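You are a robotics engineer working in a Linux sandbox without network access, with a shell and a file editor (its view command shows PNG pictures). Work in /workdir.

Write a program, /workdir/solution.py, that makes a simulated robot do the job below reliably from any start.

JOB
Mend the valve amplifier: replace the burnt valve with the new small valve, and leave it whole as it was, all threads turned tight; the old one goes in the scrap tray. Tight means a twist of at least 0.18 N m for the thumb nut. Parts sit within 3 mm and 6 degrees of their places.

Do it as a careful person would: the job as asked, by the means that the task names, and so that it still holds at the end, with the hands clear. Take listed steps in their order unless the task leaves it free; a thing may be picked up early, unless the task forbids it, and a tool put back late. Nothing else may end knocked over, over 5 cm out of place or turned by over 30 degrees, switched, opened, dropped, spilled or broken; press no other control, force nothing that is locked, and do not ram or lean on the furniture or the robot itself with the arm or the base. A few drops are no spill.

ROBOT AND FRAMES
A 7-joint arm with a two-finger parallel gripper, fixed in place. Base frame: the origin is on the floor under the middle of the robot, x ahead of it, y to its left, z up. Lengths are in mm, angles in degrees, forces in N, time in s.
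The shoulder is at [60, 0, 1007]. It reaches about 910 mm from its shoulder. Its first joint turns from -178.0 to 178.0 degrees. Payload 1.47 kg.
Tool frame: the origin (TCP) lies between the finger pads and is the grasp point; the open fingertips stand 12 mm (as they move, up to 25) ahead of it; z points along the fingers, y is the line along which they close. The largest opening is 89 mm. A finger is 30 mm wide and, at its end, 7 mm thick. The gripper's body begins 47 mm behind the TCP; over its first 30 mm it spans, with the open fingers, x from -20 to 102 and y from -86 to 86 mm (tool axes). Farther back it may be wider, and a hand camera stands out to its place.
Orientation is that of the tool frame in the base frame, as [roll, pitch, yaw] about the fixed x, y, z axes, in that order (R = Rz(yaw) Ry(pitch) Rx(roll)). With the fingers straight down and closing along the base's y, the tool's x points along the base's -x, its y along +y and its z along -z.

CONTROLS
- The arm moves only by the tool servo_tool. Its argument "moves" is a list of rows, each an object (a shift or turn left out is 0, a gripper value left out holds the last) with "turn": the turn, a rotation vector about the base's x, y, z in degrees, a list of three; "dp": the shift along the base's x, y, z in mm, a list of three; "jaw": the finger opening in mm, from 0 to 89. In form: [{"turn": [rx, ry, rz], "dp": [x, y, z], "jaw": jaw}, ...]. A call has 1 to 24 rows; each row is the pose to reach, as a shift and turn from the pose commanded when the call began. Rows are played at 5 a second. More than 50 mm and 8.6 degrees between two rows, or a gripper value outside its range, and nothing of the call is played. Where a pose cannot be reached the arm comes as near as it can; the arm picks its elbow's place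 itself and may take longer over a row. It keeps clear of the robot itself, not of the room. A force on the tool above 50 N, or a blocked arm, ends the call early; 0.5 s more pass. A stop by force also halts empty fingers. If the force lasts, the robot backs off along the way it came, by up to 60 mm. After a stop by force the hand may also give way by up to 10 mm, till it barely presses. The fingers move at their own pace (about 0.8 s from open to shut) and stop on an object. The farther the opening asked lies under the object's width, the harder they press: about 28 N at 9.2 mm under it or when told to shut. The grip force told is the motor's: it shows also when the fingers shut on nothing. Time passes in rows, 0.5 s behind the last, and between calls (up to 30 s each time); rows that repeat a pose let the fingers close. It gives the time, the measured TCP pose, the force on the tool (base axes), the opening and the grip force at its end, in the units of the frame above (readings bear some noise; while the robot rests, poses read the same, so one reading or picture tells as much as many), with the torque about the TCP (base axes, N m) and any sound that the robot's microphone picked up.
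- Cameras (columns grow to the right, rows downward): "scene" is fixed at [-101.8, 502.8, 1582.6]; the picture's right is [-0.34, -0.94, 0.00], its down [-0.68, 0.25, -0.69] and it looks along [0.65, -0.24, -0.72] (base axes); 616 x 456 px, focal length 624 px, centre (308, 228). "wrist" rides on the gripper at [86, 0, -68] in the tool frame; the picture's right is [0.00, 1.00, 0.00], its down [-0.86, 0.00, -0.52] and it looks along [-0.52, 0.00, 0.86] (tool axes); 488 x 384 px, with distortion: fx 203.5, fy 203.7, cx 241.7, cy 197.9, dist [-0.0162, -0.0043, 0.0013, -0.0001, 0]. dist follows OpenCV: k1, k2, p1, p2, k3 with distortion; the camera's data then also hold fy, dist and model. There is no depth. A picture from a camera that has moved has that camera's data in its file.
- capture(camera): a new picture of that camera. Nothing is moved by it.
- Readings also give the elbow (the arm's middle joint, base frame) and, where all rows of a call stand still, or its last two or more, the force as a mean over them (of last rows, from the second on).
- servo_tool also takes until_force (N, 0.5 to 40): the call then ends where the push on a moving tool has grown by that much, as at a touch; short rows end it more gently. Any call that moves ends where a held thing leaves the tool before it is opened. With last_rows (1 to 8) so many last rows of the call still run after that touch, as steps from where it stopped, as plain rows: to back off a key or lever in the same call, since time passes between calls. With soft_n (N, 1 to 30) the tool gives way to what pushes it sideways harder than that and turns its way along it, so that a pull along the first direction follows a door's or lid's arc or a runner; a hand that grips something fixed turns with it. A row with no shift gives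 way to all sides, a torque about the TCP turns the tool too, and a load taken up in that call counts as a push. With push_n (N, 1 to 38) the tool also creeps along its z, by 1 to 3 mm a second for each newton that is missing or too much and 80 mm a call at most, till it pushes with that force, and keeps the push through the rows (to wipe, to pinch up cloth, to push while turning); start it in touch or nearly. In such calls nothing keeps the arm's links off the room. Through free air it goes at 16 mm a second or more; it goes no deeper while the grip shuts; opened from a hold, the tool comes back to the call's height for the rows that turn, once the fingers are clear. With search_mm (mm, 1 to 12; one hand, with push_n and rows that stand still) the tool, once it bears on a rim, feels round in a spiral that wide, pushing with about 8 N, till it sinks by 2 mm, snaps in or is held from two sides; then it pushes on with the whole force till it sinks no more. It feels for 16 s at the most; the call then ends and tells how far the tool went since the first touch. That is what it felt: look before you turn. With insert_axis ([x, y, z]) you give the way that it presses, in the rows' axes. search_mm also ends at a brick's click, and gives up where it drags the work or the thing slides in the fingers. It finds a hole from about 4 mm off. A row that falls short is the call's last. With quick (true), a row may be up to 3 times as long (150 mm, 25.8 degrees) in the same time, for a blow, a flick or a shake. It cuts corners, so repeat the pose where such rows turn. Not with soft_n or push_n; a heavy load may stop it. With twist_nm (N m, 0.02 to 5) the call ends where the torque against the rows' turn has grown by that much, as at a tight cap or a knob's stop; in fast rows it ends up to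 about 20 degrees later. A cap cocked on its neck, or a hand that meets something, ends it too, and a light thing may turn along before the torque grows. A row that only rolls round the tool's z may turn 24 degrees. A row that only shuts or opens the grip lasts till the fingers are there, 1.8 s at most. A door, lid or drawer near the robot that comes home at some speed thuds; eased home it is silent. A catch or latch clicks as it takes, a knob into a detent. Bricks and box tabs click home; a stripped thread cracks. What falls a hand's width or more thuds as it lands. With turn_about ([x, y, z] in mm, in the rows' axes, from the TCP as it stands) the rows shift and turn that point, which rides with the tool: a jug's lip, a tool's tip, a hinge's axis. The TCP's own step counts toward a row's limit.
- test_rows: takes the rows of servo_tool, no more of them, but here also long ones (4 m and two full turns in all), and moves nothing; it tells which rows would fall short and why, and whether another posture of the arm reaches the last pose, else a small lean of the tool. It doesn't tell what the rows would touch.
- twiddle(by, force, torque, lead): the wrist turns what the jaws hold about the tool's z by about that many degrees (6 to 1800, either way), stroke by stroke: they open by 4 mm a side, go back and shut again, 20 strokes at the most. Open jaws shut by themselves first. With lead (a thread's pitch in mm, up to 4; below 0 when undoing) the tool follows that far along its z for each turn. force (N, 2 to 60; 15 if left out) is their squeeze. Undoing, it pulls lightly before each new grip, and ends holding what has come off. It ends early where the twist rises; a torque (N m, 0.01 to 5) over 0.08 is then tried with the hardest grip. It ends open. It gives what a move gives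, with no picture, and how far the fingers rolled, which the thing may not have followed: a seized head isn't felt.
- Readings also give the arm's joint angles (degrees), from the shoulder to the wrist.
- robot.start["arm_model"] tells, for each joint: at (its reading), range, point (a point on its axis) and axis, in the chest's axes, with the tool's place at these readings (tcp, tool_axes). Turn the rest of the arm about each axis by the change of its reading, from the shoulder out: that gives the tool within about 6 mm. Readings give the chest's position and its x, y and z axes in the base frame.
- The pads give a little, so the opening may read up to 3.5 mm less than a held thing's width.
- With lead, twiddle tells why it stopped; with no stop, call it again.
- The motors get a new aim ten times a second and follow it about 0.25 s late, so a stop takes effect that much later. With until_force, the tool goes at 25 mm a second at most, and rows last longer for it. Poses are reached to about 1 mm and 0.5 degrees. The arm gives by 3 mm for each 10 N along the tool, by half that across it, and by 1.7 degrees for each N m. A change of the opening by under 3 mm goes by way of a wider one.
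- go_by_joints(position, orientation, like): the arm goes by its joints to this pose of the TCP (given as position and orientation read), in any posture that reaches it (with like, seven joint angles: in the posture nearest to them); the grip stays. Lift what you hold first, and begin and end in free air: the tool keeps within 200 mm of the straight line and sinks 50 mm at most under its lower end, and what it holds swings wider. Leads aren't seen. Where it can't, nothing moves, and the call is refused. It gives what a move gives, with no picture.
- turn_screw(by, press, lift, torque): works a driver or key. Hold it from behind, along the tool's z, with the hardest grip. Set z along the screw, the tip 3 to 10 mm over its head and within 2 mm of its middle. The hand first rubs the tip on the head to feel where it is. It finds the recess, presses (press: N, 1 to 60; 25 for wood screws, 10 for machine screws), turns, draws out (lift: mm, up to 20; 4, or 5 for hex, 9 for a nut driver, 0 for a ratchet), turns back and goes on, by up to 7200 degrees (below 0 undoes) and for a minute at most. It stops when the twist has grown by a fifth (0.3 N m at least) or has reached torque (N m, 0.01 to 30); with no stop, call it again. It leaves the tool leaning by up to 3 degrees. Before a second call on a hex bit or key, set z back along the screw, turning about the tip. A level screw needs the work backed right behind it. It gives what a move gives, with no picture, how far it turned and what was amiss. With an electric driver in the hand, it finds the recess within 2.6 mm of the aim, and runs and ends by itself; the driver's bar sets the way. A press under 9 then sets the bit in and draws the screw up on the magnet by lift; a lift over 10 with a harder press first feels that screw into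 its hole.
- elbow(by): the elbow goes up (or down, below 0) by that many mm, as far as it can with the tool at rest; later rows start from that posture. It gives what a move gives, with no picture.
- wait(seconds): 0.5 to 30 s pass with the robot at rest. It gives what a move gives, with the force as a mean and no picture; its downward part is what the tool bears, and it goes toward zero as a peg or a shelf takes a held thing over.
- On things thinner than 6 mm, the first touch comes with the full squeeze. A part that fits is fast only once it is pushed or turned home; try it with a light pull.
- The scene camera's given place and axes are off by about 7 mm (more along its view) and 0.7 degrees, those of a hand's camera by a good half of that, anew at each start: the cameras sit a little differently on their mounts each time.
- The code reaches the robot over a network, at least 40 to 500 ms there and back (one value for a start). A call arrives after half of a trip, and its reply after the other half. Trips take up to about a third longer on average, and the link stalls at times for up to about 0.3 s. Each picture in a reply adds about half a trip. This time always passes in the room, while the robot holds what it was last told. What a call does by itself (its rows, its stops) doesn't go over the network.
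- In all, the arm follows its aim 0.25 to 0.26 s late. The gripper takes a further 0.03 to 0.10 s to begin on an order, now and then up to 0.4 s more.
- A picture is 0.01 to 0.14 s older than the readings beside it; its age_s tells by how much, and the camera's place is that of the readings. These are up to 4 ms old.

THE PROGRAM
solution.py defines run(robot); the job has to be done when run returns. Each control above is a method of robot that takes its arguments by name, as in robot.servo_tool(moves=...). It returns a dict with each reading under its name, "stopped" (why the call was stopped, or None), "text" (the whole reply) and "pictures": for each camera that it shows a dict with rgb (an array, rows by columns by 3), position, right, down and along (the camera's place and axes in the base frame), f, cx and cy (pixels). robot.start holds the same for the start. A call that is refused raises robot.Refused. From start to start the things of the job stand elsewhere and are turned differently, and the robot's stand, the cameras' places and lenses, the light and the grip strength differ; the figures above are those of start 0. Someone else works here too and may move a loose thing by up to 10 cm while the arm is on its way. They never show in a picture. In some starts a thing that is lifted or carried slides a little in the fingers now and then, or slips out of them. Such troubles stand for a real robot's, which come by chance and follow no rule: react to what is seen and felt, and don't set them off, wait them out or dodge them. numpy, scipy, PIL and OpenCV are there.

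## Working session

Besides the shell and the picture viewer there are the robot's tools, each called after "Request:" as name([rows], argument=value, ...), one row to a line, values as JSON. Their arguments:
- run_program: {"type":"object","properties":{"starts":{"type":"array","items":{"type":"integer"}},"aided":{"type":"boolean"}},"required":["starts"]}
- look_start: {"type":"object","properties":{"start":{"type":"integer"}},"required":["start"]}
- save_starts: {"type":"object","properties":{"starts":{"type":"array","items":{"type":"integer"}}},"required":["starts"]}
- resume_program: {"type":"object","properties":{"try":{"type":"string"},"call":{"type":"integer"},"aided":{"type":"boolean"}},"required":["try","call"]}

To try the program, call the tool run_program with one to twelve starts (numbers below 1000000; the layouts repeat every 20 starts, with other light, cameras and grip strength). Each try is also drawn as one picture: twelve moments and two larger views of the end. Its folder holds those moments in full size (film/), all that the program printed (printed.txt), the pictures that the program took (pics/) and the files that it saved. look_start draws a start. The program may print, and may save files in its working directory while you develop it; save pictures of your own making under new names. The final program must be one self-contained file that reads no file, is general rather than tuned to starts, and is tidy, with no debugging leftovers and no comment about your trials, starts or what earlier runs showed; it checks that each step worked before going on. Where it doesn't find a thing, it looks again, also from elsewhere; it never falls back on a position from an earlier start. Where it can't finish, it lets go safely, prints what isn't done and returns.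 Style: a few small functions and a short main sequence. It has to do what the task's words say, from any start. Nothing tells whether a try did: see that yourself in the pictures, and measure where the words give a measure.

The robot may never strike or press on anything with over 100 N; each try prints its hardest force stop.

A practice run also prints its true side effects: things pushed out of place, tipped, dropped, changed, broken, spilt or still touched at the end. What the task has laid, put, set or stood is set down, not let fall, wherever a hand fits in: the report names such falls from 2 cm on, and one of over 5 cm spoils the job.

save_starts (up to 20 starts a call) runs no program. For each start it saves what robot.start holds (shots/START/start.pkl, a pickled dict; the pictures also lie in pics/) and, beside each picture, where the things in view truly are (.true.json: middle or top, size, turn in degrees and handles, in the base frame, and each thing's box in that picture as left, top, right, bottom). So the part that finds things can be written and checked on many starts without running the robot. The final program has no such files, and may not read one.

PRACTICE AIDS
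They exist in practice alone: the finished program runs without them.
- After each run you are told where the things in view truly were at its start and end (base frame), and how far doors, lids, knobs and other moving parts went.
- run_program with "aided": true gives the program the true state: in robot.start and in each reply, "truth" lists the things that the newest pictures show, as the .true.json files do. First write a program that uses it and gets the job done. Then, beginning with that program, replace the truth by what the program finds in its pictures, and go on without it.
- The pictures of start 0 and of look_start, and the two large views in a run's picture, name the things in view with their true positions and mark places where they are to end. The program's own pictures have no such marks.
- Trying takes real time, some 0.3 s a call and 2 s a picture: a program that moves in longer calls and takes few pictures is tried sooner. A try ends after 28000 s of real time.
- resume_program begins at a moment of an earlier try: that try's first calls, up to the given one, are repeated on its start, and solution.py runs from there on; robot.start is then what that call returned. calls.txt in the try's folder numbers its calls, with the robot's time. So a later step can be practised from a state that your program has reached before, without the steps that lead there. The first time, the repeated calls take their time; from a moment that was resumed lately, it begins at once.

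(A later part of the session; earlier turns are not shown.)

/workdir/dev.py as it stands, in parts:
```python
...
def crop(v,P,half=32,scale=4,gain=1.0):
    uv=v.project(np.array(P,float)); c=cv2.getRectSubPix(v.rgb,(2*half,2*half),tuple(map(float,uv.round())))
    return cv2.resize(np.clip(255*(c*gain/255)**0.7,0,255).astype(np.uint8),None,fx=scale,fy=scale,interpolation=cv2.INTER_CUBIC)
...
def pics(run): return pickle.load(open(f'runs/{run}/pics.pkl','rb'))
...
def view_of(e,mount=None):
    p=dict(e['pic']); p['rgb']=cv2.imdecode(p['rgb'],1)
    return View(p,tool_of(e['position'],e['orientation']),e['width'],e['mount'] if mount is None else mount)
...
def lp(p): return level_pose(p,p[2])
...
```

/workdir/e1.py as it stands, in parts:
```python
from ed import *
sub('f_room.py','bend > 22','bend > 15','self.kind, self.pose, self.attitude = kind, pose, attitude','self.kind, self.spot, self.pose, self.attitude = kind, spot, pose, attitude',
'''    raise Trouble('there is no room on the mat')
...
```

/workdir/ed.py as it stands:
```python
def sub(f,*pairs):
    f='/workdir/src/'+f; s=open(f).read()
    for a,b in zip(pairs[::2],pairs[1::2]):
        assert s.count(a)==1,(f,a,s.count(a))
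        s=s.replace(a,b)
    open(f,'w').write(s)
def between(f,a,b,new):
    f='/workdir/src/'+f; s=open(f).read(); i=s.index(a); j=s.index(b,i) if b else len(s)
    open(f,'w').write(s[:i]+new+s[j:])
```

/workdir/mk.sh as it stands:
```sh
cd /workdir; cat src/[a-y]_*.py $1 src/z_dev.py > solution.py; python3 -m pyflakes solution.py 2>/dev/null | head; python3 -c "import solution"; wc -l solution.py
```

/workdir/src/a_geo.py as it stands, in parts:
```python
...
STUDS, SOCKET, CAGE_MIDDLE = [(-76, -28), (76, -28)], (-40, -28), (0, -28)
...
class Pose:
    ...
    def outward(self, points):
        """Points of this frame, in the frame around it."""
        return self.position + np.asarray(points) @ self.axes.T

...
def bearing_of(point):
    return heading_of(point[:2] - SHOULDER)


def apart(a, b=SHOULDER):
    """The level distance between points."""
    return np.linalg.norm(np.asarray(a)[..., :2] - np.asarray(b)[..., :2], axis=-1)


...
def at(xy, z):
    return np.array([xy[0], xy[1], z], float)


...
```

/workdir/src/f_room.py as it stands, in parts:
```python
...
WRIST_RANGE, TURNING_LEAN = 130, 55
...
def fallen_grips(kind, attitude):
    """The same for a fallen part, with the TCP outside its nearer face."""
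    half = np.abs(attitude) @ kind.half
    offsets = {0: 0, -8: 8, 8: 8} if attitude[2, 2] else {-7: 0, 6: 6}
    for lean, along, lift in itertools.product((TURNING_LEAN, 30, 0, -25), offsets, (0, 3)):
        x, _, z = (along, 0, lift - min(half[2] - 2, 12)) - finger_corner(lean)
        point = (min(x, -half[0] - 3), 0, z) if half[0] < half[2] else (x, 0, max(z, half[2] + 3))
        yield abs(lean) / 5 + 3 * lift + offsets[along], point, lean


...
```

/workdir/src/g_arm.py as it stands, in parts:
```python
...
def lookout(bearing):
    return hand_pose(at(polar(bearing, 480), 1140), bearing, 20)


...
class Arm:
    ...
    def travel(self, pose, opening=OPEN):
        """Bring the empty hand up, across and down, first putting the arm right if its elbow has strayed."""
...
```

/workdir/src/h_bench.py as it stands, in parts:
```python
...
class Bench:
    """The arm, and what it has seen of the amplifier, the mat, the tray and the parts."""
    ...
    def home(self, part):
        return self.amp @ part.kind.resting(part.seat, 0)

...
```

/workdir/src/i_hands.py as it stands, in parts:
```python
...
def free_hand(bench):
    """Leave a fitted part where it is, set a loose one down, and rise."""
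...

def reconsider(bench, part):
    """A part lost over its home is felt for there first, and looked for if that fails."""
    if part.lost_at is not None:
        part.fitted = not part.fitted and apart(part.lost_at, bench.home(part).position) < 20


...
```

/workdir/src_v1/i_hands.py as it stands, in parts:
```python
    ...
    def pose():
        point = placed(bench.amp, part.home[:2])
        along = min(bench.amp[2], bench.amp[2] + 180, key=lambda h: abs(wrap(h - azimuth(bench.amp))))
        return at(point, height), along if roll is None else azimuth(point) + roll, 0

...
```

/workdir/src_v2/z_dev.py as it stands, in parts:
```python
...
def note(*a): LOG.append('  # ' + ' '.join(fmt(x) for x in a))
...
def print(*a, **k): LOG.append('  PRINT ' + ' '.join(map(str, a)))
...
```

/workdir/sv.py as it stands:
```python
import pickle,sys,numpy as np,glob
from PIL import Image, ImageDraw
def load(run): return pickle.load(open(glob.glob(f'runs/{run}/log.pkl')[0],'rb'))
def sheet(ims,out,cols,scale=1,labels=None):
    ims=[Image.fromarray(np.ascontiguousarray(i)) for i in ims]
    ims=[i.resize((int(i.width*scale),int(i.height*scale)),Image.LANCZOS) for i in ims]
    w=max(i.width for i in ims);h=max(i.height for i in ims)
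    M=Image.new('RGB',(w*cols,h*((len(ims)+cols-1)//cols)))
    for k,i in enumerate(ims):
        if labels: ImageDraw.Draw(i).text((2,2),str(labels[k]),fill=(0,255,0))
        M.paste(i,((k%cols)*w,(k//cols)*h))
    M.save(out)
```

Request:
run_program(starts=[53,46,49,40,43,47,54,55,56,57,59,66], aided=true)

```text
start 53: the program ran to its end; ended at 1135 s after 565 calls; force stops 0; side effects: none; picture: runs/037_start53/film.png
truly, at the start (base frame, mm): valve amplifier middle [535.0, 457.0, 819.0], turned -79.0 degrees; valve cage middle [508.0, 451.0, 838.0], turned -79.0 degrees; tall valve middle [508.0, 451.0, 838.0], turned -79.0 degrees; tall valve middle [516.0, 412.0, 838.0], turned -79.0 degrees; small valve middle [367.0, 699.0, 777.0], turned -123.0 degrees; shield can middle [500.0, 491.0, 833.0], turned -79.0 degrees; thumb nut middle [493.0, 526.0, 884.0], turned -79.0 degrees; thumb nut middle [523.0, 377.0, 884.0], turned -79.0 degrees; scrap top [692.0, 268.0, 754.0], turned -72.0 degrees
truly, at the end (base frame, mm): valve amplifier middle [534.0, 456.0, 819.0], turned -79.0 degrees; valve cage middle [506.0, 450.0, 838.0], turned -79.0 degrees; tall valve middle [507.0, 451.0, 838.0], turned -79.0 degrees; tall valve middle [515.0, 412.0, 838.0], turned -79.0 degrees; shield can middle [499.0, 490.0, 833.0], turned -80.0 degrees; thumb nut middle [492.0, 525.0, 884.0], turned 37.0 degrees; thumb nut middle [522.0, 376.0, 884.0], turned 96.0 degrees; burnt valve middle [693.0, 266.0, 781.0], turned -158.0 degrees; scrap top [692.0, 268.0, 754.0], turned -72.0 degrees; scrap tray middle [692.0, 268.0, 764.0], turned -72.0 degrees; amplifier leaflet middle [728.0, 604.0, 883.0], turned -45.0 degrees; valve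 holder middle [336.0, 616.0, 762.0], turned -41.0 degrees
0 troubles; Done.

start 46: the program ran to its end; ended at 1220 s after 608 calls; force stops 0; side effects: none; picture: runs/037_start46/film.png
truly, at the start (base frame, mm): valve amplifier middle [357.0, -460.0, 819.0], turned -136.0 degrees; valve cage middle [338.0, -440.0, 838.0], turned -136.0 degrees; tall valve middle [309.0, -468.0, 838.0], turned -136.0 degrees; small valve middle [592.0, -405.0, 760.0], turned -138.0 degrees; shield can middle [366.0, -412.0, 833.0], turned -136.0 degrees; thumb nut middle [392.0, -387.0, 884.0], turned -136.0 degrees; thumb nut middle [283.0, -493.0, 884.0], turned -136.0 degrees; scrap top [223.0, -711.0, 754.0], turned -164.0 degrees
truly, at the end (base frame, mm): valve amplifier middle [357.0, -459.0, 819.0], turned -136.0 degrees; valve cage middle [338.0, -438.0, 838.0], turned -136.0 degrees; shield can middle [366.0, -411.0, 833.0], turned -134.0 degrees; thumb nut middle [391.0, -386.0, 884.0], turned 45.0 degrees; thumb nut middle [283.0, -493.0, 884.0], turned 53.0 degrees; burnt valve middle [224.0, -713.0, 781.0], turned -121.0 degrees; scrap top [223.0, -711.0, 754.0], turned -164.0 degrees; scrap tray middle [223.0, -711.0, 764.0], turned -164.0 degrees; amplifier leaflet middle [568.0, -595.0, 883.0], turned -138.0 degrees; valve holder middle [543.0, -347.0, 762.0], turned -137.0 degrees
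truly, parts that move: disc write button slides from 0 (shut) to 2 (open) mm: -0 at the start, -0 to -0 on the way, -0 at the end; disc writer lid turns from 0 (shut) to 100 (open) degrees: -0 at the start, -0 to -0 on the way, -0 at the end; white disc case lid turns from 0 (shut) to 170 (open) degrees: -0 at the start, -0 to -0 on the way, -0 at the end
0 troubles; Done.

start 49: the program ran to its end; ended at 1191 s after 587 calls; force stops 0; side effects: none; picture: runs/037_start49/film.png
truly, at the start (base frame, mm): valve amplifier middle [438.0, 403.0, 819.0], turned -55.0 degrees; valve cage middle [415.0, 387.0, 838.0], turned -55.0 degrees; tall valve middle [415.0, 387.0, 838.0], turned -55.0 degrees; small valve middle [372.0, 530.0, 761.0], turned -57.0 degrees; shield can middle [393.0, 420.0, 833.0], turned -55.0 degrees; thumb nut middle [372.0, 449.0, 884.0], turned -55.0 degrees; thumb nut middle [458.0, 324.0, 884.0], turned -55.0 degrees; scrap top [604.0, 253.0, 754.0], turned -23.0 degrees
truly, at the end (base frame, mm): valve amplifier middle [438.0, 403.0, 819.0], turned -55.0 degrees; valve cage middle [416.0, 387.0, 838.0], turned -55.0 degrees; thumb nut middle [372.0, 450.0, 884.0], turned 133.0 degrees; thumb nut middle [458.0, 324.0, 884.0], turned 132.0 degrees; burnt valve middle [604.0, 254.0, 781.0], turned -155.0 degrees; scrap top [604.0, 253.0, 754.0], turned -23.0 degrees; scrap tray middle [604.0, 253.0, 764.0], turned -23.0 degrees; amplifier leaflet middle [542.0, 621.0, 883.0], turned -47.0 degrees; valve holder middle [291.0, 515.0, 762.0], turned -58.0 degrees
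0 troubles; Done.

start 40: the program ran to its end; ended at 1029 s after 542 calls; force stops 0; side effects: none; picture: runs/037_start40/film.png
truly, at the start (base frame, mm): valve amplifier middle [506.0, 400.0, 819.0], turned -46.0 degrees; valve cage middle [485.0, 380.0, 838.0], turned -46.0 degrees; tall valve middle [485.0, 380.0, 838.0], turned -46.0 degrees; tall valve middle [513.0, 352.0, 838.0], turned -46.0 degrees; small valve middle [365.0, 520.0, 777.0], turned -57.0 degrees; shield can middle [458.0, 409.0, 833.0], turned -46.0 degrees; thumb nut middle [432.0, 435.0, 884.0], turned -46.0 degrees; thumb nut middle [538.0, 326.0, 884.0], turned -46.0 degrees; scrap top [749.0, 307.0, 754.0], turned -53.0 degrees
truly, at the end (base frame, mm): valve amplifier middle [505.0, 399.0, 819.0], turned -46.0 degrees; valve cage middle [485.0, 379.0, 838.0], turned -46.0 degrees; thumb nut middle [432.0, 434.0, 884.0], turned 136.0 degrees; thumb nut middle [538.0, 325.0, 884.0], turned 155.0 degrees; burnt valve middle [753.0, 309.0, 781.0], turned 114.0 degrees; scrap top [749.0, 307.0, 754.0], turned -53.0 degrees; scrap tray middle [749.0, 307.0, 764.0], turned -53.0 degrees; amplifier leaflet middle [625.0, 611.0, 883.0], turned -40.0 degrees; valve holder middle [416.0, 560.0, 762.0], turned -54.0 degrees
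truly, parts that move: white disc case lid turns from 0 (shut) to 170 (open) degrees: -0 at the start, -0 to -0 on the way, -0 at the end
0 troubles; Done.

start 43: the program ran to its end; ended at 1094 s after 526 calls; force stops 0; side effects: none; picture: runs/037_start43/film.png
truly, at the start (base frame, mm): valve amplifier middle [470.0, 401.0, 819.0], turned 7.0 degrees; valve cage middle [473.0, 373.0, 838.0], turned 7.0 degrees; tall valve middle [473.0, 373.0, 838.0], turned 7.0 degrees; tall valve middle [513.0, 378.0, 838.0], turned 7.0 degrees; small valve middle [351.0, 526.0, 777.0], turned -61.0 degrees; shield can middle [433.0, 368.0, 833.0], turned 7.0 degrees; thumb nut middle [398.0, 364.0, 884.0], turned 7.0 degrees; thumb nut middle [549.0, 382.0, 884.0], turned 7.0 degrees; scrap top [638.0, 226.0, 754.0], turned -64.0 degrees; valve holder middle [319.0, 627.0, 762.0], turned -13.0 degrees; amplifier leaflet middle [638.0, 585.0, 883.0], turned -44.0 degrees
truly, at the end (base frame, mm): valve amplifier middle [469.0, 400.0, 819.0], turned 7.0 degrees; valve cage middle [473.0, 373.0, 838.0], turned 7.0 degrees; tall valve middle [473.0, 372.0, 838.0], turned 7.0 degrees; tall valve middle [512.0, 377.0, 838.0], turned 7.0 degrees; shield can middle [433.0, 368.0, 833.0], turned 10.0 degrees; thumb nut middle [397.0, 363.0, 884.0], turned -159.0 degrees; thumb nut middle [548.0, 381.0, 884.0], turned -163.0 degrees; burnt valve middle [637.0, 226.0, 781.0], turned 21.0 degrees; scrap top [638.0, 226.0, 754.0], turned -64.0 degrees; amplifier leaflet middle [638.0, 585.0, 883.0], turned -44.0 degrees; scrap tray middle [638.0, 226.0, 764.0], turned -64.0 degrees; valve holder middle [319.0, 627.0, 762.0], turned -13.0 degrees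; ink pad middle [908.0, 378.0, 758.0], turned -45.0 degrees
truly, parts that move: disc write button slides from 0 (shut) to 2 (open) mm: -0 at the start, -0 to -0 on the way, -0 at the end
1 troubles; Done.

start 47: the program ran to its end; ended at 1130 s after 529 calls; force stops 0; side effects: none; picture: runs/037_start47/film.png
truly, at the start (base frame, mm): valve amplifier middle [525.0, 406.0, 819.0], turned -34.0 degrees; valve cage middle [509.0, 383.0, 838.0], turned -34.0 degrees; tall valve middle [509.0, 383.0, 838.0], turned -34.0 degrees; tall valve middle [543.0, 360.0, 838.0], turned -34.0 degrees; small valve middle [413.0, 514.0, 777.0], turned 180.0 degrees; shield can middle [476.0, 405.0, 833.0], turned -34.0 degrees; thumb nut middle [446.0, 425.0, 884.0], turned -34.0 degrees; thumb nut middle [573.0, 341.0, 884.0], turned -34.0 degrees; scrap top [679.0, 205.0, 754.0], turned -61.0 degrees
truly, at the end (base frame, mm): valve amplifier middle [524.0, 405.0, 819.0], turned -33.0 degrees; valve cage middle [508.0, 382.0, 838.0], turned -34.0 degrees; thumb nut middle [445.0, 424.0, 884.0], turned 151.0 degrees; thumb nut middle [572.0, 340.0, 884.0], turned 153.0 degrees; burnt valve middle [677.0, 204.0, 781.0], turned 19.0 degrees; scrap top [679.0, 205.0, 754.0], turned -61.0 degrees; amplifier leaflet middle [712.0, 532.0, 883.0], turned -47.0 degrees; scrap tray middle [679.0, 205.0, 764.0], turned -61.0 degrees; valve holder middle [416.0, 618.0, 762.0], turned -26.0 degrees; ink pad middle [944.0, 343.0, 758.0], turned -45.0 degrees
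0 troubles; Done.

start 54: the program ran to its end; ended at 1052 s after 526 calls; force stops 0; side effects: none; picture: runs/037_start54/film.png
truly, at the start (base frame, mm): valve amplifier middle [531.0, 444.0, 819.0], turned 2.0 degrees; valve cage middle [532.0, 416.0, 838.0], turned 2.0 degrees; tall valve middle [532.0, 416.0, 838.0], turned 2.0 degrees; tall valve middle [572.0, 417.0, 838.0], turned 2.0 degrees; small valve middle [375.0, 508.0, 777.0], turned -7.0 degrees; shield can middle [492.0, 415.0, 833.0], turned 2.0 degrees; thumb nut middle [456.0, 414.0, 884.0], turned 2.0 degrees; thumb nut middle [608.0, 418.0, 884.0], turned 2.0 degrees; scrap top [734.0, 320.0, 754.0], turned -70.0 degrees
truly, at the end (base frame, mm): valve amplifier middle [531.0, 444.0, 819.0], turned 2.0 degrees; valve cage middle [532.0, 416.0, 838.0], turned 1.0 degrees; tall valve middle [532.0, 416.0, 838.0], turned 2.0 degrees; tall valve middle [572.0, 417.0, 838.0], turned 2.0 degrees; shield can middle [492.0, 415.0, 833.0], turned 2.0 degrees; thumb nut middle [456.0, 414.0, 884.0], turned -170.0 degrees; thumb nut middle [608.0, 418.0, 884.0], turned -164.0 degrees; burnt valve middle [739.0, 322.0, 781.0], turned 25.0 degrees; scrap top [734.0, 320.0, 754.0], turned -70.0 degrees; amplifier leaflet middle [678.0, 644.0, 883.0], turned -46.0 degrees; scrap tray middle [734.0, 320.0, 764.0], turned -70.0 degrees; ink pad middle [944.0, 414.0, 758.0], turned -45.0 degrees
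0 troubles; Done.

start 55: the program ran to its end; ended at 1033 s after 512 calls; force stops 0; side effects: none; picture: runs/037_start55/film.png
truly, at the start (base frame, mm): valve amplifier middle [457.0, 405.0, 819.0], turned -36.0 degrees; valve cage middle [441.0, 382.0, 838.0], turned -36.0 degrees; small valve middle [322.0, 587.0, 777.0], turned 176.0 degrees; thumb nut middle [379.0, 427.0, 884.0], turned -36.0 degrees; thumb nut middle [502.0, 338.0, 884.0], turned -36.0 degrees; scrap top [632.0, 269.0, 754.0], turned -38.0 degrees; valve holder middle [263.0, 546.0, 762.0], turned -29.0 degrees; amplifier leaflet middle [583.0, 631.0, 883.0], turned -46.0 degrees
truly, at the end (base frame, mm): valve amplifier middle [457.0, 405.0, 819.0], turned -36.0 degrees; valve cage middle [441.0, 381.0, 838.0], turned -36.0 degrees; thumb nut middle [379.0, 427.0, 884.0], turned 164.0 degrees; thumb nut middle [502.0, 337.0, 884.0], turned 155.0 degrees; burnt valve middle [630.0, 270.0, 781.0], turned 26.0 degrees; scrap top [632.0, 269.0, 754.0], turned -38.0 degrees; scrap tray middle [632.0, 269.0, 764.0], turned -38.0 degrees; amplifier leaflet middle [583.0, 631.0, 883.0], turned -46.0 degrees; valve holder middle [263.0, 546.0, 762.0], turned -29.0 degrees
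0 troubles; Done.

start 56: the program ran to its end; ended at 1068 s after 519 calls; force stops 0; side effects: none; picture: runs/037_start56/film.png
truly, at the start (base frame, mm): valve amplifier middle [372.0, 427.0, 819.0], turned -87.0 degrees; valve cage middle [344.0, 426.0, 838.0], turned -87.0 degrees; tall valve middle [344.0, 426.0, 838.0], turned -87.0 degrees; tall valve middle [347.0, 386.0, 838.0], turned -87.0 degrees; small valve middle [243.0, 667.0, 777.0], turned 75.0 degrees; shield can middle [342.0, 466.0, 833.0], turned -87.0 degrees; thumb nut middle [340.0, 501.0, 884.0], turned -87.0 degrees; thumb nut middle [349.0, 350.0, 884.0], turned -87.0 degrees; scrap top [543.0, 243.0, 754.0], turned -28.0 degrees; valve holder middle [239.0, 545.0, 762.0], turned -44.0 degrees; amplifier leaflet middle [559.0, 604.0, 883.0], turned -44.0 degrees
truly, at the end (base frame, mm): valve amplifier middle [372.0, 427.0, 819.0], turned -87.0 degrees; valve cage middle [343.0, 426.0, 838.0], turned -87.0 degrees; tall valve middle [344.0, 426.0, 838.0], turned -87.0 degrees; tall valve middle [346.0, 386.0, 838.0], turned -87.0 degrees; shield can middle [341.0, 465.0, 833.0], turned -86.0 degrees; thumb nut middle [339.0, 501.0, 884.0], turned 98.0 degrees; thumb nut middle [348.0, 350.0, 884.0], turned -7.0 degrees; burnt valve middle [541.0, 244.0, 781.0], turned -153.0 degrees; scrap top [543.0, 243.0, 754.0], turned -28.0 degrees; valve holder middle [239.0, 545.0, 762.0], turned -44.0 degrees; scrap tray middle [543.0, 243.0, 764.0], turned -28.0 degrees; amplifier leaflet middle [559.0, 604.0, 883.0], turned -44.0 degrees
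truly, parts that move: disc write button slides from 0 (shut) to 2 (open) mm: -0 at the start, -0 to -0 on the way, -0 at the end; white disc case lid turns from 0 (shut) to 170 (open) degrees: -0 at the start, -0 to -0 on the way, -0 at the end; black disc case lid turns from 0 (shut) to 170 (open) degrees: -0 at the start, -0 to -0 on the way, -0 at the end
0 troubles; Done.

start 57: the program ran to its end; ended at 1099 s after 540 calls; force stops 0; side effects: none; picture: runs/037_start57/film.png
truly, at the start (base frame, mm): valve amplifier middle [576.0, -50.0, 819.0], turned -95.0 degrees; valve cage middle [548.0, -48.0, 838.0], turned -95.0 degrees; small valve middle [633.0, 174.0, 777.0], turned 32.0 degrees; shield can middle [551.0, -8.0, 833.0], turned -95.0 degrees; thumb nut middle [554.0, 28.0, 884.0], turned -95.0 degrees; thumb nut middle [542.0, -124.0, 884.0], turned -95.0 degrees; scrap top [657.0, -337.0, 754.0], turned -111.0 degrees; orange patch lead middle [498.0, 468.0, 754.0]; orange jack plug middle [597.0, 444.0, 757.0], turned -90.0 degrees
truly, at the end (base frame, mm): valve amplifier middle [575.0, -50.0, 819.0], turned -94.0 degrees; valve cage middle [546.0, -48.0, 838.0], turned -94.0 degrees; thumb nut middle [541.0, -124.0, 884.0], turned 102.0 degrees; burnt valve middle [656.0, -337.0, 781.0], turned 105.0 degrees; scrap top [657.0, -337.0, 754.0], turned -111.0 degrees; scrap tray middle [657.0, -337.0, 764.0], turned -111.0 degrees; amplifier leaflet middle [817.0, 0.0, 883.0], turned -93.0 degrees; valve holder middle [568.0, 124.0, 762.0], turned -94.0 degrees
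truly, parts that move: white disc case lid turns from 0 (shut) to 170 (open) degrees: -0 at the start, -0 to -0 on the way, -0 at the end; black disc case lid turns from 0 (shut) to 170 (open) degrees: -0 at the start, -0 to -0 on the way, -0 at the end
0 troubles; Done.

start 59: the program ran to its end; ended at 1159 s after 527 calls; force stops 0; side effects: none; picture: runs/037_start59/film.png
truly, at the start (base frame, mm): valve amplifier middle [387.0, 407.0, 819.0], turned -1.0 degrees; valve cage middle [387.0, 379.0, 838.0], turned -1.0 degrees; tall valve middle [387.0, 379.0, 838.0], turned -1.0 degrees; tall valve middle [427.0, 379.0, 838.0], turned -1.0 degrees; small valve middle [232.0, 578.0, 777.0], turned -166.0 degrees; shield can middle [347.0, 380.0, 833.0], turned -1.0 degrees; thumb nut middle [311.0, 380.0, 884.0], turned -1.0 degrees; thumb nut middle [463.0, 378.0, 884.0], turned -1.0 degrees; scrap top [604.0, 250.0, 754.0], turned -19.0 degrees
truly, at the end (base frame, mm): valve amplifier middle [387.0, 407.0, 819.0], turned -1.0 degrees; valve cage middle [386.0, 380.0, 838.0], turned -1.0 degrees; tall valve middle [387.0, 379.0, 838.0], turned -1.0 degrees; tall valve middle [427.0, 378.0, 838.0], turned -1.0 degrees; shield can middle [347.0, 379.0, 833.0], turned 1.0 degrees; thumb nut middle [311.0, 380.0, 884.0], turned -175.0 degrees; thumb nut middle [463.0, 378.0, 884.0], turned -161.0 degrees; burnt valve middle [602.0, 251.0, 781.0], turned 25.0 degrees; scrap top [604.0, 250.0, 754.0], turned -19.0 degrees; scrap tray middle [604.0, 250.0, 764.0], turned -19.0 degrees; amplifier leaflet middle [530.0, 665.0, 883.0], turned -45.0 degrees; valve holder middle [313.0, 665.0, 762.0], turned -25.0 degrees;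 ink pad middle [838.0, 378.0, 758.0], turned -45.0 degrees
truly, parts that move: disc write button slides from 0 (shut) to 2 (open) mm: -0 at the start, -0 to -0 on the way, -0 at the end
0 troubles; Done.

start 66: the program ran to its end; ended at 1244 s after 572 calls; force stops 0; side effects: none; picture: runs/037_start66/film.png
truly, at the start (base frame, mm): valve amplifier middle [357.0, -460.0, 819.0], turned -136.0 degrees; valve cage middle [338.0, -440.0, 838.0], turned -136.0 degrees; small valve middle [592.0, -405.0, 760.0], turned -138.0 degrees; shield can middle [366.0, -412.0, 833.0], turned -136.0 degrees; thumb nut middle [392.0, -387.0, 884.0], turned -136.0 degrees; thumb nut middle [283.0, -493.0, 884.0], turned -136.0 degrees; scrap top [223.0, -711.0, 754.0], turned -164.0 degrees
truly, at the end (base frame, mm): valve amplifier middle [357.0, -459.0, 819.0], turned -136.0 degrees; valve cage middle [338.0, -439.0, 838.0], turned -136.0 degrees; thumb nut middle [391.0, -386.0, 884.0], turned 53.0 degrees; thumb nut middle [283.0, -492.0, 884.0], turned 54.0 degrees; burnt valve middle [224.0, -712.0, 781.0], turned -121.0 degrees; scrap top [223.0, -711.0, 754.0], turned -164.0 degrees; scrap tray middle [223.0, -711.0, 764.0], turned -164.0 degrees; amplifier leaflet middle [568.0, -595.0, 883.0], turned -138.0 degrees; valve holder middle [543.0, -347.0, 762.0], turned -137.0 degrees
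truly, parts that move: disc write button slides from 0 (shut) to 2 (open) mm: -0 at the start, -0 to -0 on the way, -0 at the end; disc writer lid turns from 0 (shut) to 100 (open) degrees: -0 at the start, -0 to -0 on the way, -0 at the end
0 troubles; Done.
```

```bash
cd /workdir && cp -r src src_v3 && cat > mg.py <<'E'
"""margins over runs"""
import sys,glob,re,numpy as np
from collections import defaultdict
np.set_printoptions(precision=2,suppress=True,linewidth=200)
D=defaultdict(list)
for d in sorted(x for p in sys.argv[1:] for x in glob.glob(f'runs/{p}*')):
    where='';prev=None; L=open(d+'/log.txt').read().split('\n'); r=d[5:].replace('start','')
    for i,l in enumerate(L):
        m=re.match(r'(\d+) (\S*) ',l)
        if m: where=m.group(2); n=m.group(1); line=l
        if m and 'straighten t' in l: D['swings '+r].append((0,r))
        if not l.startswith('  #'): continue
        w=l.split()[1:]; v=[float(x) for x in re.findall(r'-?\d+\.?\d*',l)]; tag=f'{r}@{n}'
        if w[0]=='amp': D['amp q'].append((v[-1],tag)); D['amp shift'].append((np.hypot(*v[:2]),tag)); D['amp turn'].append((abs(v[3]),tag))
        if w[0]=='closer': D['closer'].append((v[-2],tag))
        if w[0]=='cage': D['cage q'].append((v[-1],tag))
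        if w[0]=='hold': D['hold q'].append((v[-1],tag))
        if w[0]=='find_amp': D['find_amp'].append((v[-1],tag))
        if w[0]=='searched': D['searched z'].append((v[2],tag))
        if w[0]=='down':
            k='down '+where.split('>')[0][:5]+' '+w[2 if w[1]!='cage' else 1].replace('valve',w[1])
            D[k+' z'].append((v[2],tag)); D[k+' xy'].append((np.hypot(*v[:2]),tag))
        if w[0]=='twist' and not any(x.startswith('  # twist') for x in L[i+1:i+3]): D['twist last'].append((v[-1],tag)); D['twist n'].append((len(v),tag)); D['twist max'].append((max(v),tag))
        if w[0]=='stroke' and w[1]=='True': D['run down'].append((v[0],tag)); D['seat z'].append((v[-1],tag))
        if w[0]=='pull': D['pull '+('fast' if v[0]<-3.3 or v[1]<1.5 else 'free')].append((v[0],tag))
        if w[0]=='TROUBLE': print(tag,l[11:70])
print('swings',[len(v) for k,v in D.items() if k.startswith('swings')])
for k,v in sorted(D.items()):
    if k.startswith('swings'): continue
    v.sort(); print(f'{k:24} n{len(v):4} min {v[0][0]:7.2f} ({v[0][1]}) med {v[len(v)//2][0]:7.2f} max {v[-1][0]:7.2f} ({v[-1][1]})')
E
python3 mg.py 037
```

```text
037_43@324  the cage is not where it was seen
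swings [6, 5, 8, 7, 7, 5, 4, 4, 8, 8, 6, 7]
amp q                    n 121 min    0.99 (037_53@228) med    1.00 max    1.00 (037_66@89)
amp shift                n 121 min    0.02 (037_66@269) med    0.31 max    1.50 (037_54@237)
amp turn                 n 121 min    0.00 (037_43@363) med    0.08 max    0.31 (037_57@118)
cage q                   n  14 min    0.96 (037_59@342) med    1.00 max    1.00 (037_66@381)
closer                   n  69 min    0.26 (037_59@28) med    0.57 max    0.68 (037_57@277)
down fit cage xy         n  12 min    0.15 (037_56@346) med    0.69 max    1.16 (037_66@395)
down fit cage z          n  12 min   -0.34 (037_55@339) med    0.25 max    0.94 (037_40@355)
down fit can xy          n  12 min    0.27 (037_55@310) med    0.79 max    1.85 (037_46@395)
down fit can z           n  12 min   -0.70 (037_47@312) med    0.40 max   49.10 (037_46@395)
down fit new xy          n  12 min    0.15 (037_55@279) med    0.72 max    1.60 (037_49@339)
down fit new z           n  12 min   -1.00 (037_46@363) med    0.10 max    0.90 (037_54@281)
down make_ new xy        n   7 min    0.29 (037_46@96) med    0.87 max    1.30 (037_49@45)
down make_ new z         n   7 min   -4.88 (037_66@68) med   -0.24 max    0.55 (037_66@42)
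down scrap burnt xy      n  12 min    0.15 (037_43@237) med    1.02 max    3.62 (037_40@259)
down scrap burnt z       n  12 min   -0.10 (037_59@262) med    0.50 max    1.25 (037_54@247)
down screw nut xy        n  24 min    0.21 (037_47@376) med    0.75 max    1.63 (037_43@473)
down screw nut z         n  24 min   -0.60 (037_57@477) med    0.00 max    4.40 (037_49@529)
down take_ cage xy       n  12 min    0.27 (037_54@211) med    0.64 max    2.88 (037_53@242)
down take_ cage z        n  12 min   -0.62 (037_55@207) med    0.47 max    0.86 (037_47@209)
down take_ can xy        n  12 min    0.17 (037_66@278) med    0.67 max    1.15 (037_46@309)
down take_ can z         n  12 min   -0.70 (037_49@284) med    0.00 max    0.70 (037_56@230)
down take_ nut xy        n  24 min    0.26 (037_40@198) med    0.58 max    1.61 (037_57@192)
down take_ nut z         n  24 min   -1.30 (037_46@192) med    0.50 max    1.50 (037_66@240)
find_amp                 n  12 min    0.97 (037_53@4) med    1.00 max    1.00 (037_66@4)
hold q                   n  73 min    0.00 (037_43@324) med    1.00 max    1.00 (037_66@395)
pull fast                n 240 min  -10.60 (037_53@155) med   -6.40 max   -2.53 (037_49@106)
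pull free                n  24 min   -1.95 (037_66@234) med   -0.55 max    0.39 (037_49@161)
run down                 n  24 min 1935.90 (037_59@430) med 1941.50 max 1946.80 (037_54@418)
searched z               n   4 min   -0.90 (037_49@530) med    0.00 max    0.10 (037_49@371)
seat z                   n  24 min  902.30 (037_43@514) med  904.10 max  905.20 (037_57@438)
twist last               n  24 min    0.21 (037_53@560) med    0.35 max    0.39 (037_54@428)
twist max                n  24 min    0.30 (037_40@448) med    0.35 max    0.39 (037_54@428)
twist n                  n  24 min    2.00 (037_43@521) med    5.00 max   10.00 (037_53@560)
```

View /workdir/runs/037_start57/film.png

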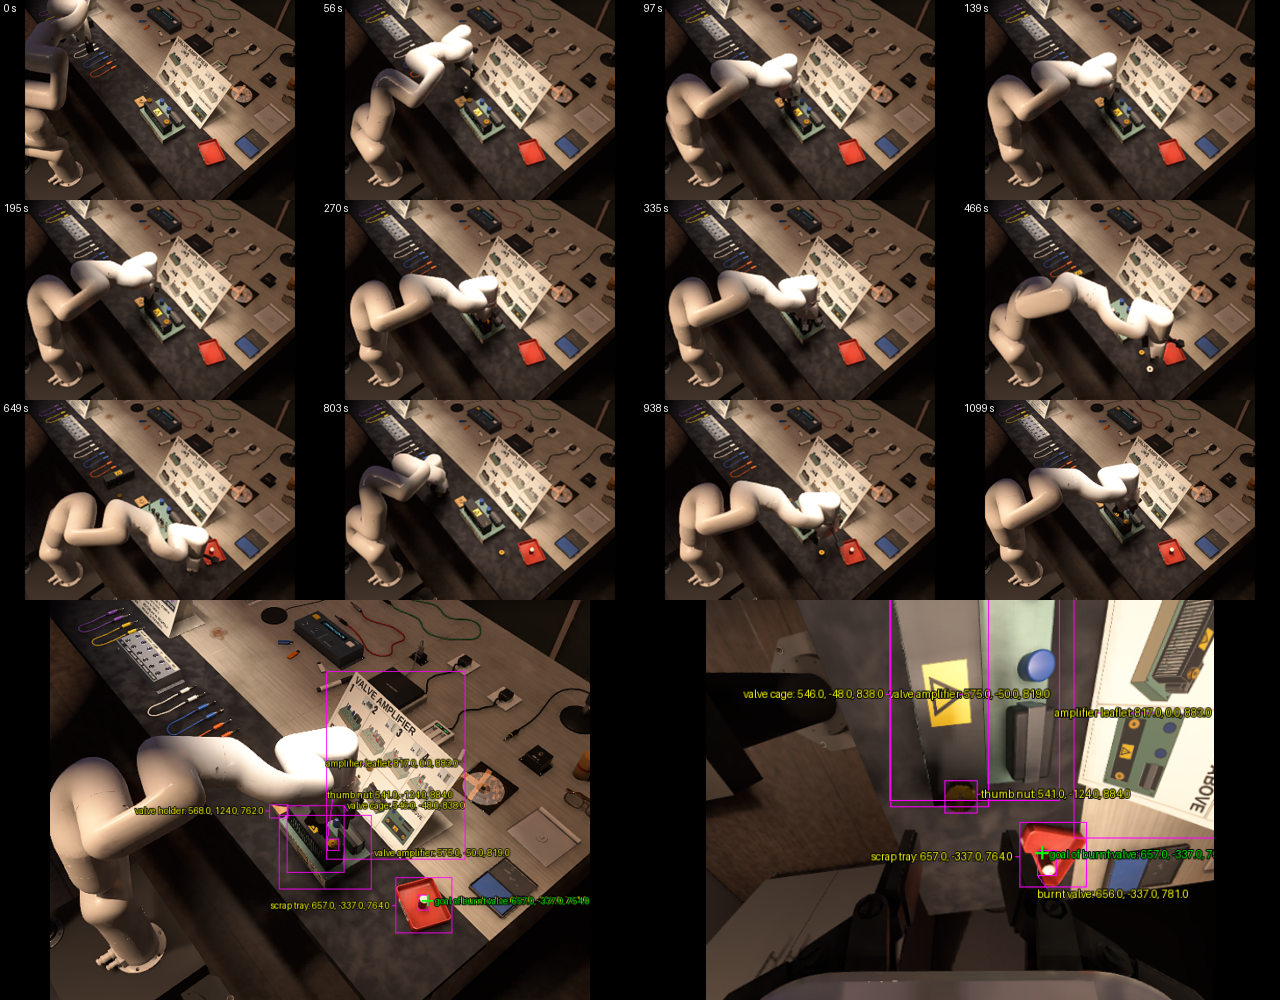

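```bash
cd /workdir && cat > w10.py <<'E'
from dev import *
P=pics('037_start40'); seen={}
for e in P:
    for t in e['truth'] or []: seen.setdefault(t['name'],t)
for n in ('small valve','shield can','burnt valve','valve cage','thumb nut','scrap'): print(seen[n])
print([n for n in seen])
ims=[]
for run in ('037_start40','037_start49','037_start57'):
    P=pics(run)
    k=[k for k,e in enumerate(P) if e['where'].startswith('fit') and 'check_amp' in e['where']][0]; v=view_of(P[k]); amp=lp(P[k]['amp'])
    ims.append(crop(v,amp.outward(at(SOCKET,803)),20,6))
    k=[k for k,e in enumerate(P) if e['where'].startswith('take_off') and 'check_amp' in e['where']][-1]; v=view_of(P[k])
    ims.append(crop(v,amp.outward(at(SOCKET,835)),40,3))
    k=[k for k,e in enumerate(P) if 'side_views' in e['where']][0]; v=view_of(P[k]); c=[t for t in P[k]['truth'] if t['name']=='small valve'][0]['centre']
    ims.append(crop(v,c,40,3))
    k=[k for k,e in enumerate(P) if e['where'].startswith('fit') and 'side_views' in e['where']][-1]; v=view_of(P[k]); c=[t for t in P[k]['truth'] if t['name']=='shield can'][0]['centre']
    ims.append(crop(v,c,60,2))
cv2.imwrite('view/w10.png',np.vstack([np.hstack(ims[i:i+4]) for i in (0,4,8)])[...,::-1])
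E
python3 w10.py
```

```text
{'name': 'small valve', 'centre': [365.0, 520.0, 777.0], 'size': [21.0, 21.0, 54.0], 'yaw': -57.0, 'tilt': 0, 'foot_top_z': [750.0, 804.0]}
{'name': 'shield can', 'centre': [458.0, 409.0, 833.0], 'size': [28.0, 28.0, 65.0], 'yaw': -46.0, 'tilt': 0, 'foot_top_z': [800.0, 865.0]}
{'name': 'burnt valve', 'centre': [457.0, 409.0, 832.0], 'size': [21.0, 21.0, 54.0], 'yaw': -46.0, 'tilt': 0, 'foot_top_z': [805.0, 859.0]}
{'name': 'valve cage', 'centre': [485.0, 380.0, 838.0], 'size': [180.0, 50.0, 76.0], 'yaw': -46.0, 'tilt': 0, 'foot_top_z': [800.0, 876.0]}
{'name': 'thumb nut', 'centre': [432.0, 435.0, 884.0], 'size': [26.0, 26.0, 16.0], 'yaw': -46.0, 'tilt': 0, 'foot_top_z': [876.0, 892.0]}
{'name': 'scrap', 'top': [749.0, 307.0, 754.0], 'size': [114.0, 94.0], 'yaw': -53.0}
['valve amplifier', 'valve cage', 'small valve', 'thumb nut', 'scrap', 'amplifier leaflet', 'valve holder', 'scrap tray', 'ink pad', 'tall valve', 'shield can', 'orange jack plug', 'orange patch lead', 'burnt valve', 'white disc case lid']
```

View /workdir/view/w10.png

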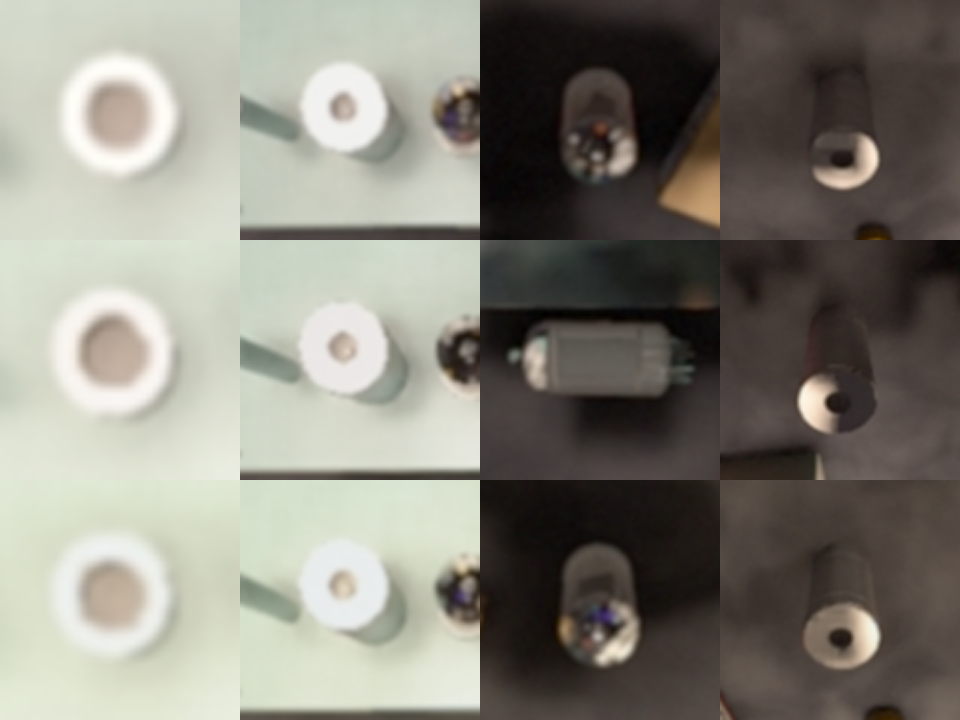

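```bash
cd /workdir && python3 - <<'E'
from ed import *
between('i_hands.py','def reconsider',None,'''def withdraw(bench):
    free_hand(bench)
    bench.arm.travel(lookout(bearing_of(bench.arm.pose.position)))


def recover(bench):
    """Free the hand. A part lost over its home is felt for there first, and looked for if that fails."""
    free_hand(bench)
    for part in bench.parts:
        if part.lost_at is not None:
            part.fitted = not part.fitted and apart(part.lost_at, bench.home(part).position) < 20


def attempt(bench, step, *parts):
    """Do a step, beginning it anew after trouble; tell whether it was done."""
    for tries in range(10):
        try:
            if tries:
                recover(bench)
            step(bench, *parts)
            return True
        except (Trouble, bench.arm.robot.Refused) as trouble:
            note('TROUBLE', trouble)
            print(f'Trouble: {trouble}.')
    return False


def run(robot):
    bench = Bench(robot)
    steps = [(make_ready, bench.new),
             *[(take_off, part) for part in (*bench.nuts, bench.cage, bench.can)],
             (scrap, bench.old),
             *[(fit, part) for part in (bench.new, bench.can, bench.cage)],
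             *[(screw_on, nut) for nut in bench.nuts]]
    while steps and attempt(bench, *steps[0]):
        steps.pop(0)
    attempt(bench, withdraw)
    left = ', '.join(f'{step.__name__.replace("_", " ")} the {part.name}' for step, part in steps)
    print(f'Not done: {left}.' if steps else 'Done.')
''')
sub('f_room.py',"""    offsets = {0: 0, -8: 8, 8: 8} if attitude[2, 2] else {-7: 0, 6: 6}
    for lean, along, lift in itertools.product((TURNING_LEAN, 30, 0, -25), offsets, (0, 3)):
""","""    offsets = (0, -8, 8) if attitude[2, 2] else (-7, 6)
    for lean, along, lift in itertools.product((TURNING_LEAN, 30, 0, -25), offsets, (0, 3)):
""","offsets[along]","7 * (along != offsets[0])")
E
bash mk.sh; grep "twist" runs/037_start53/log.txt | tail -1
```

```text
1570 solution.py
  # twist [0.12 0.12 0.30 0.33 0.32 0.20 0.16 0.10 0.12 0.21]
```

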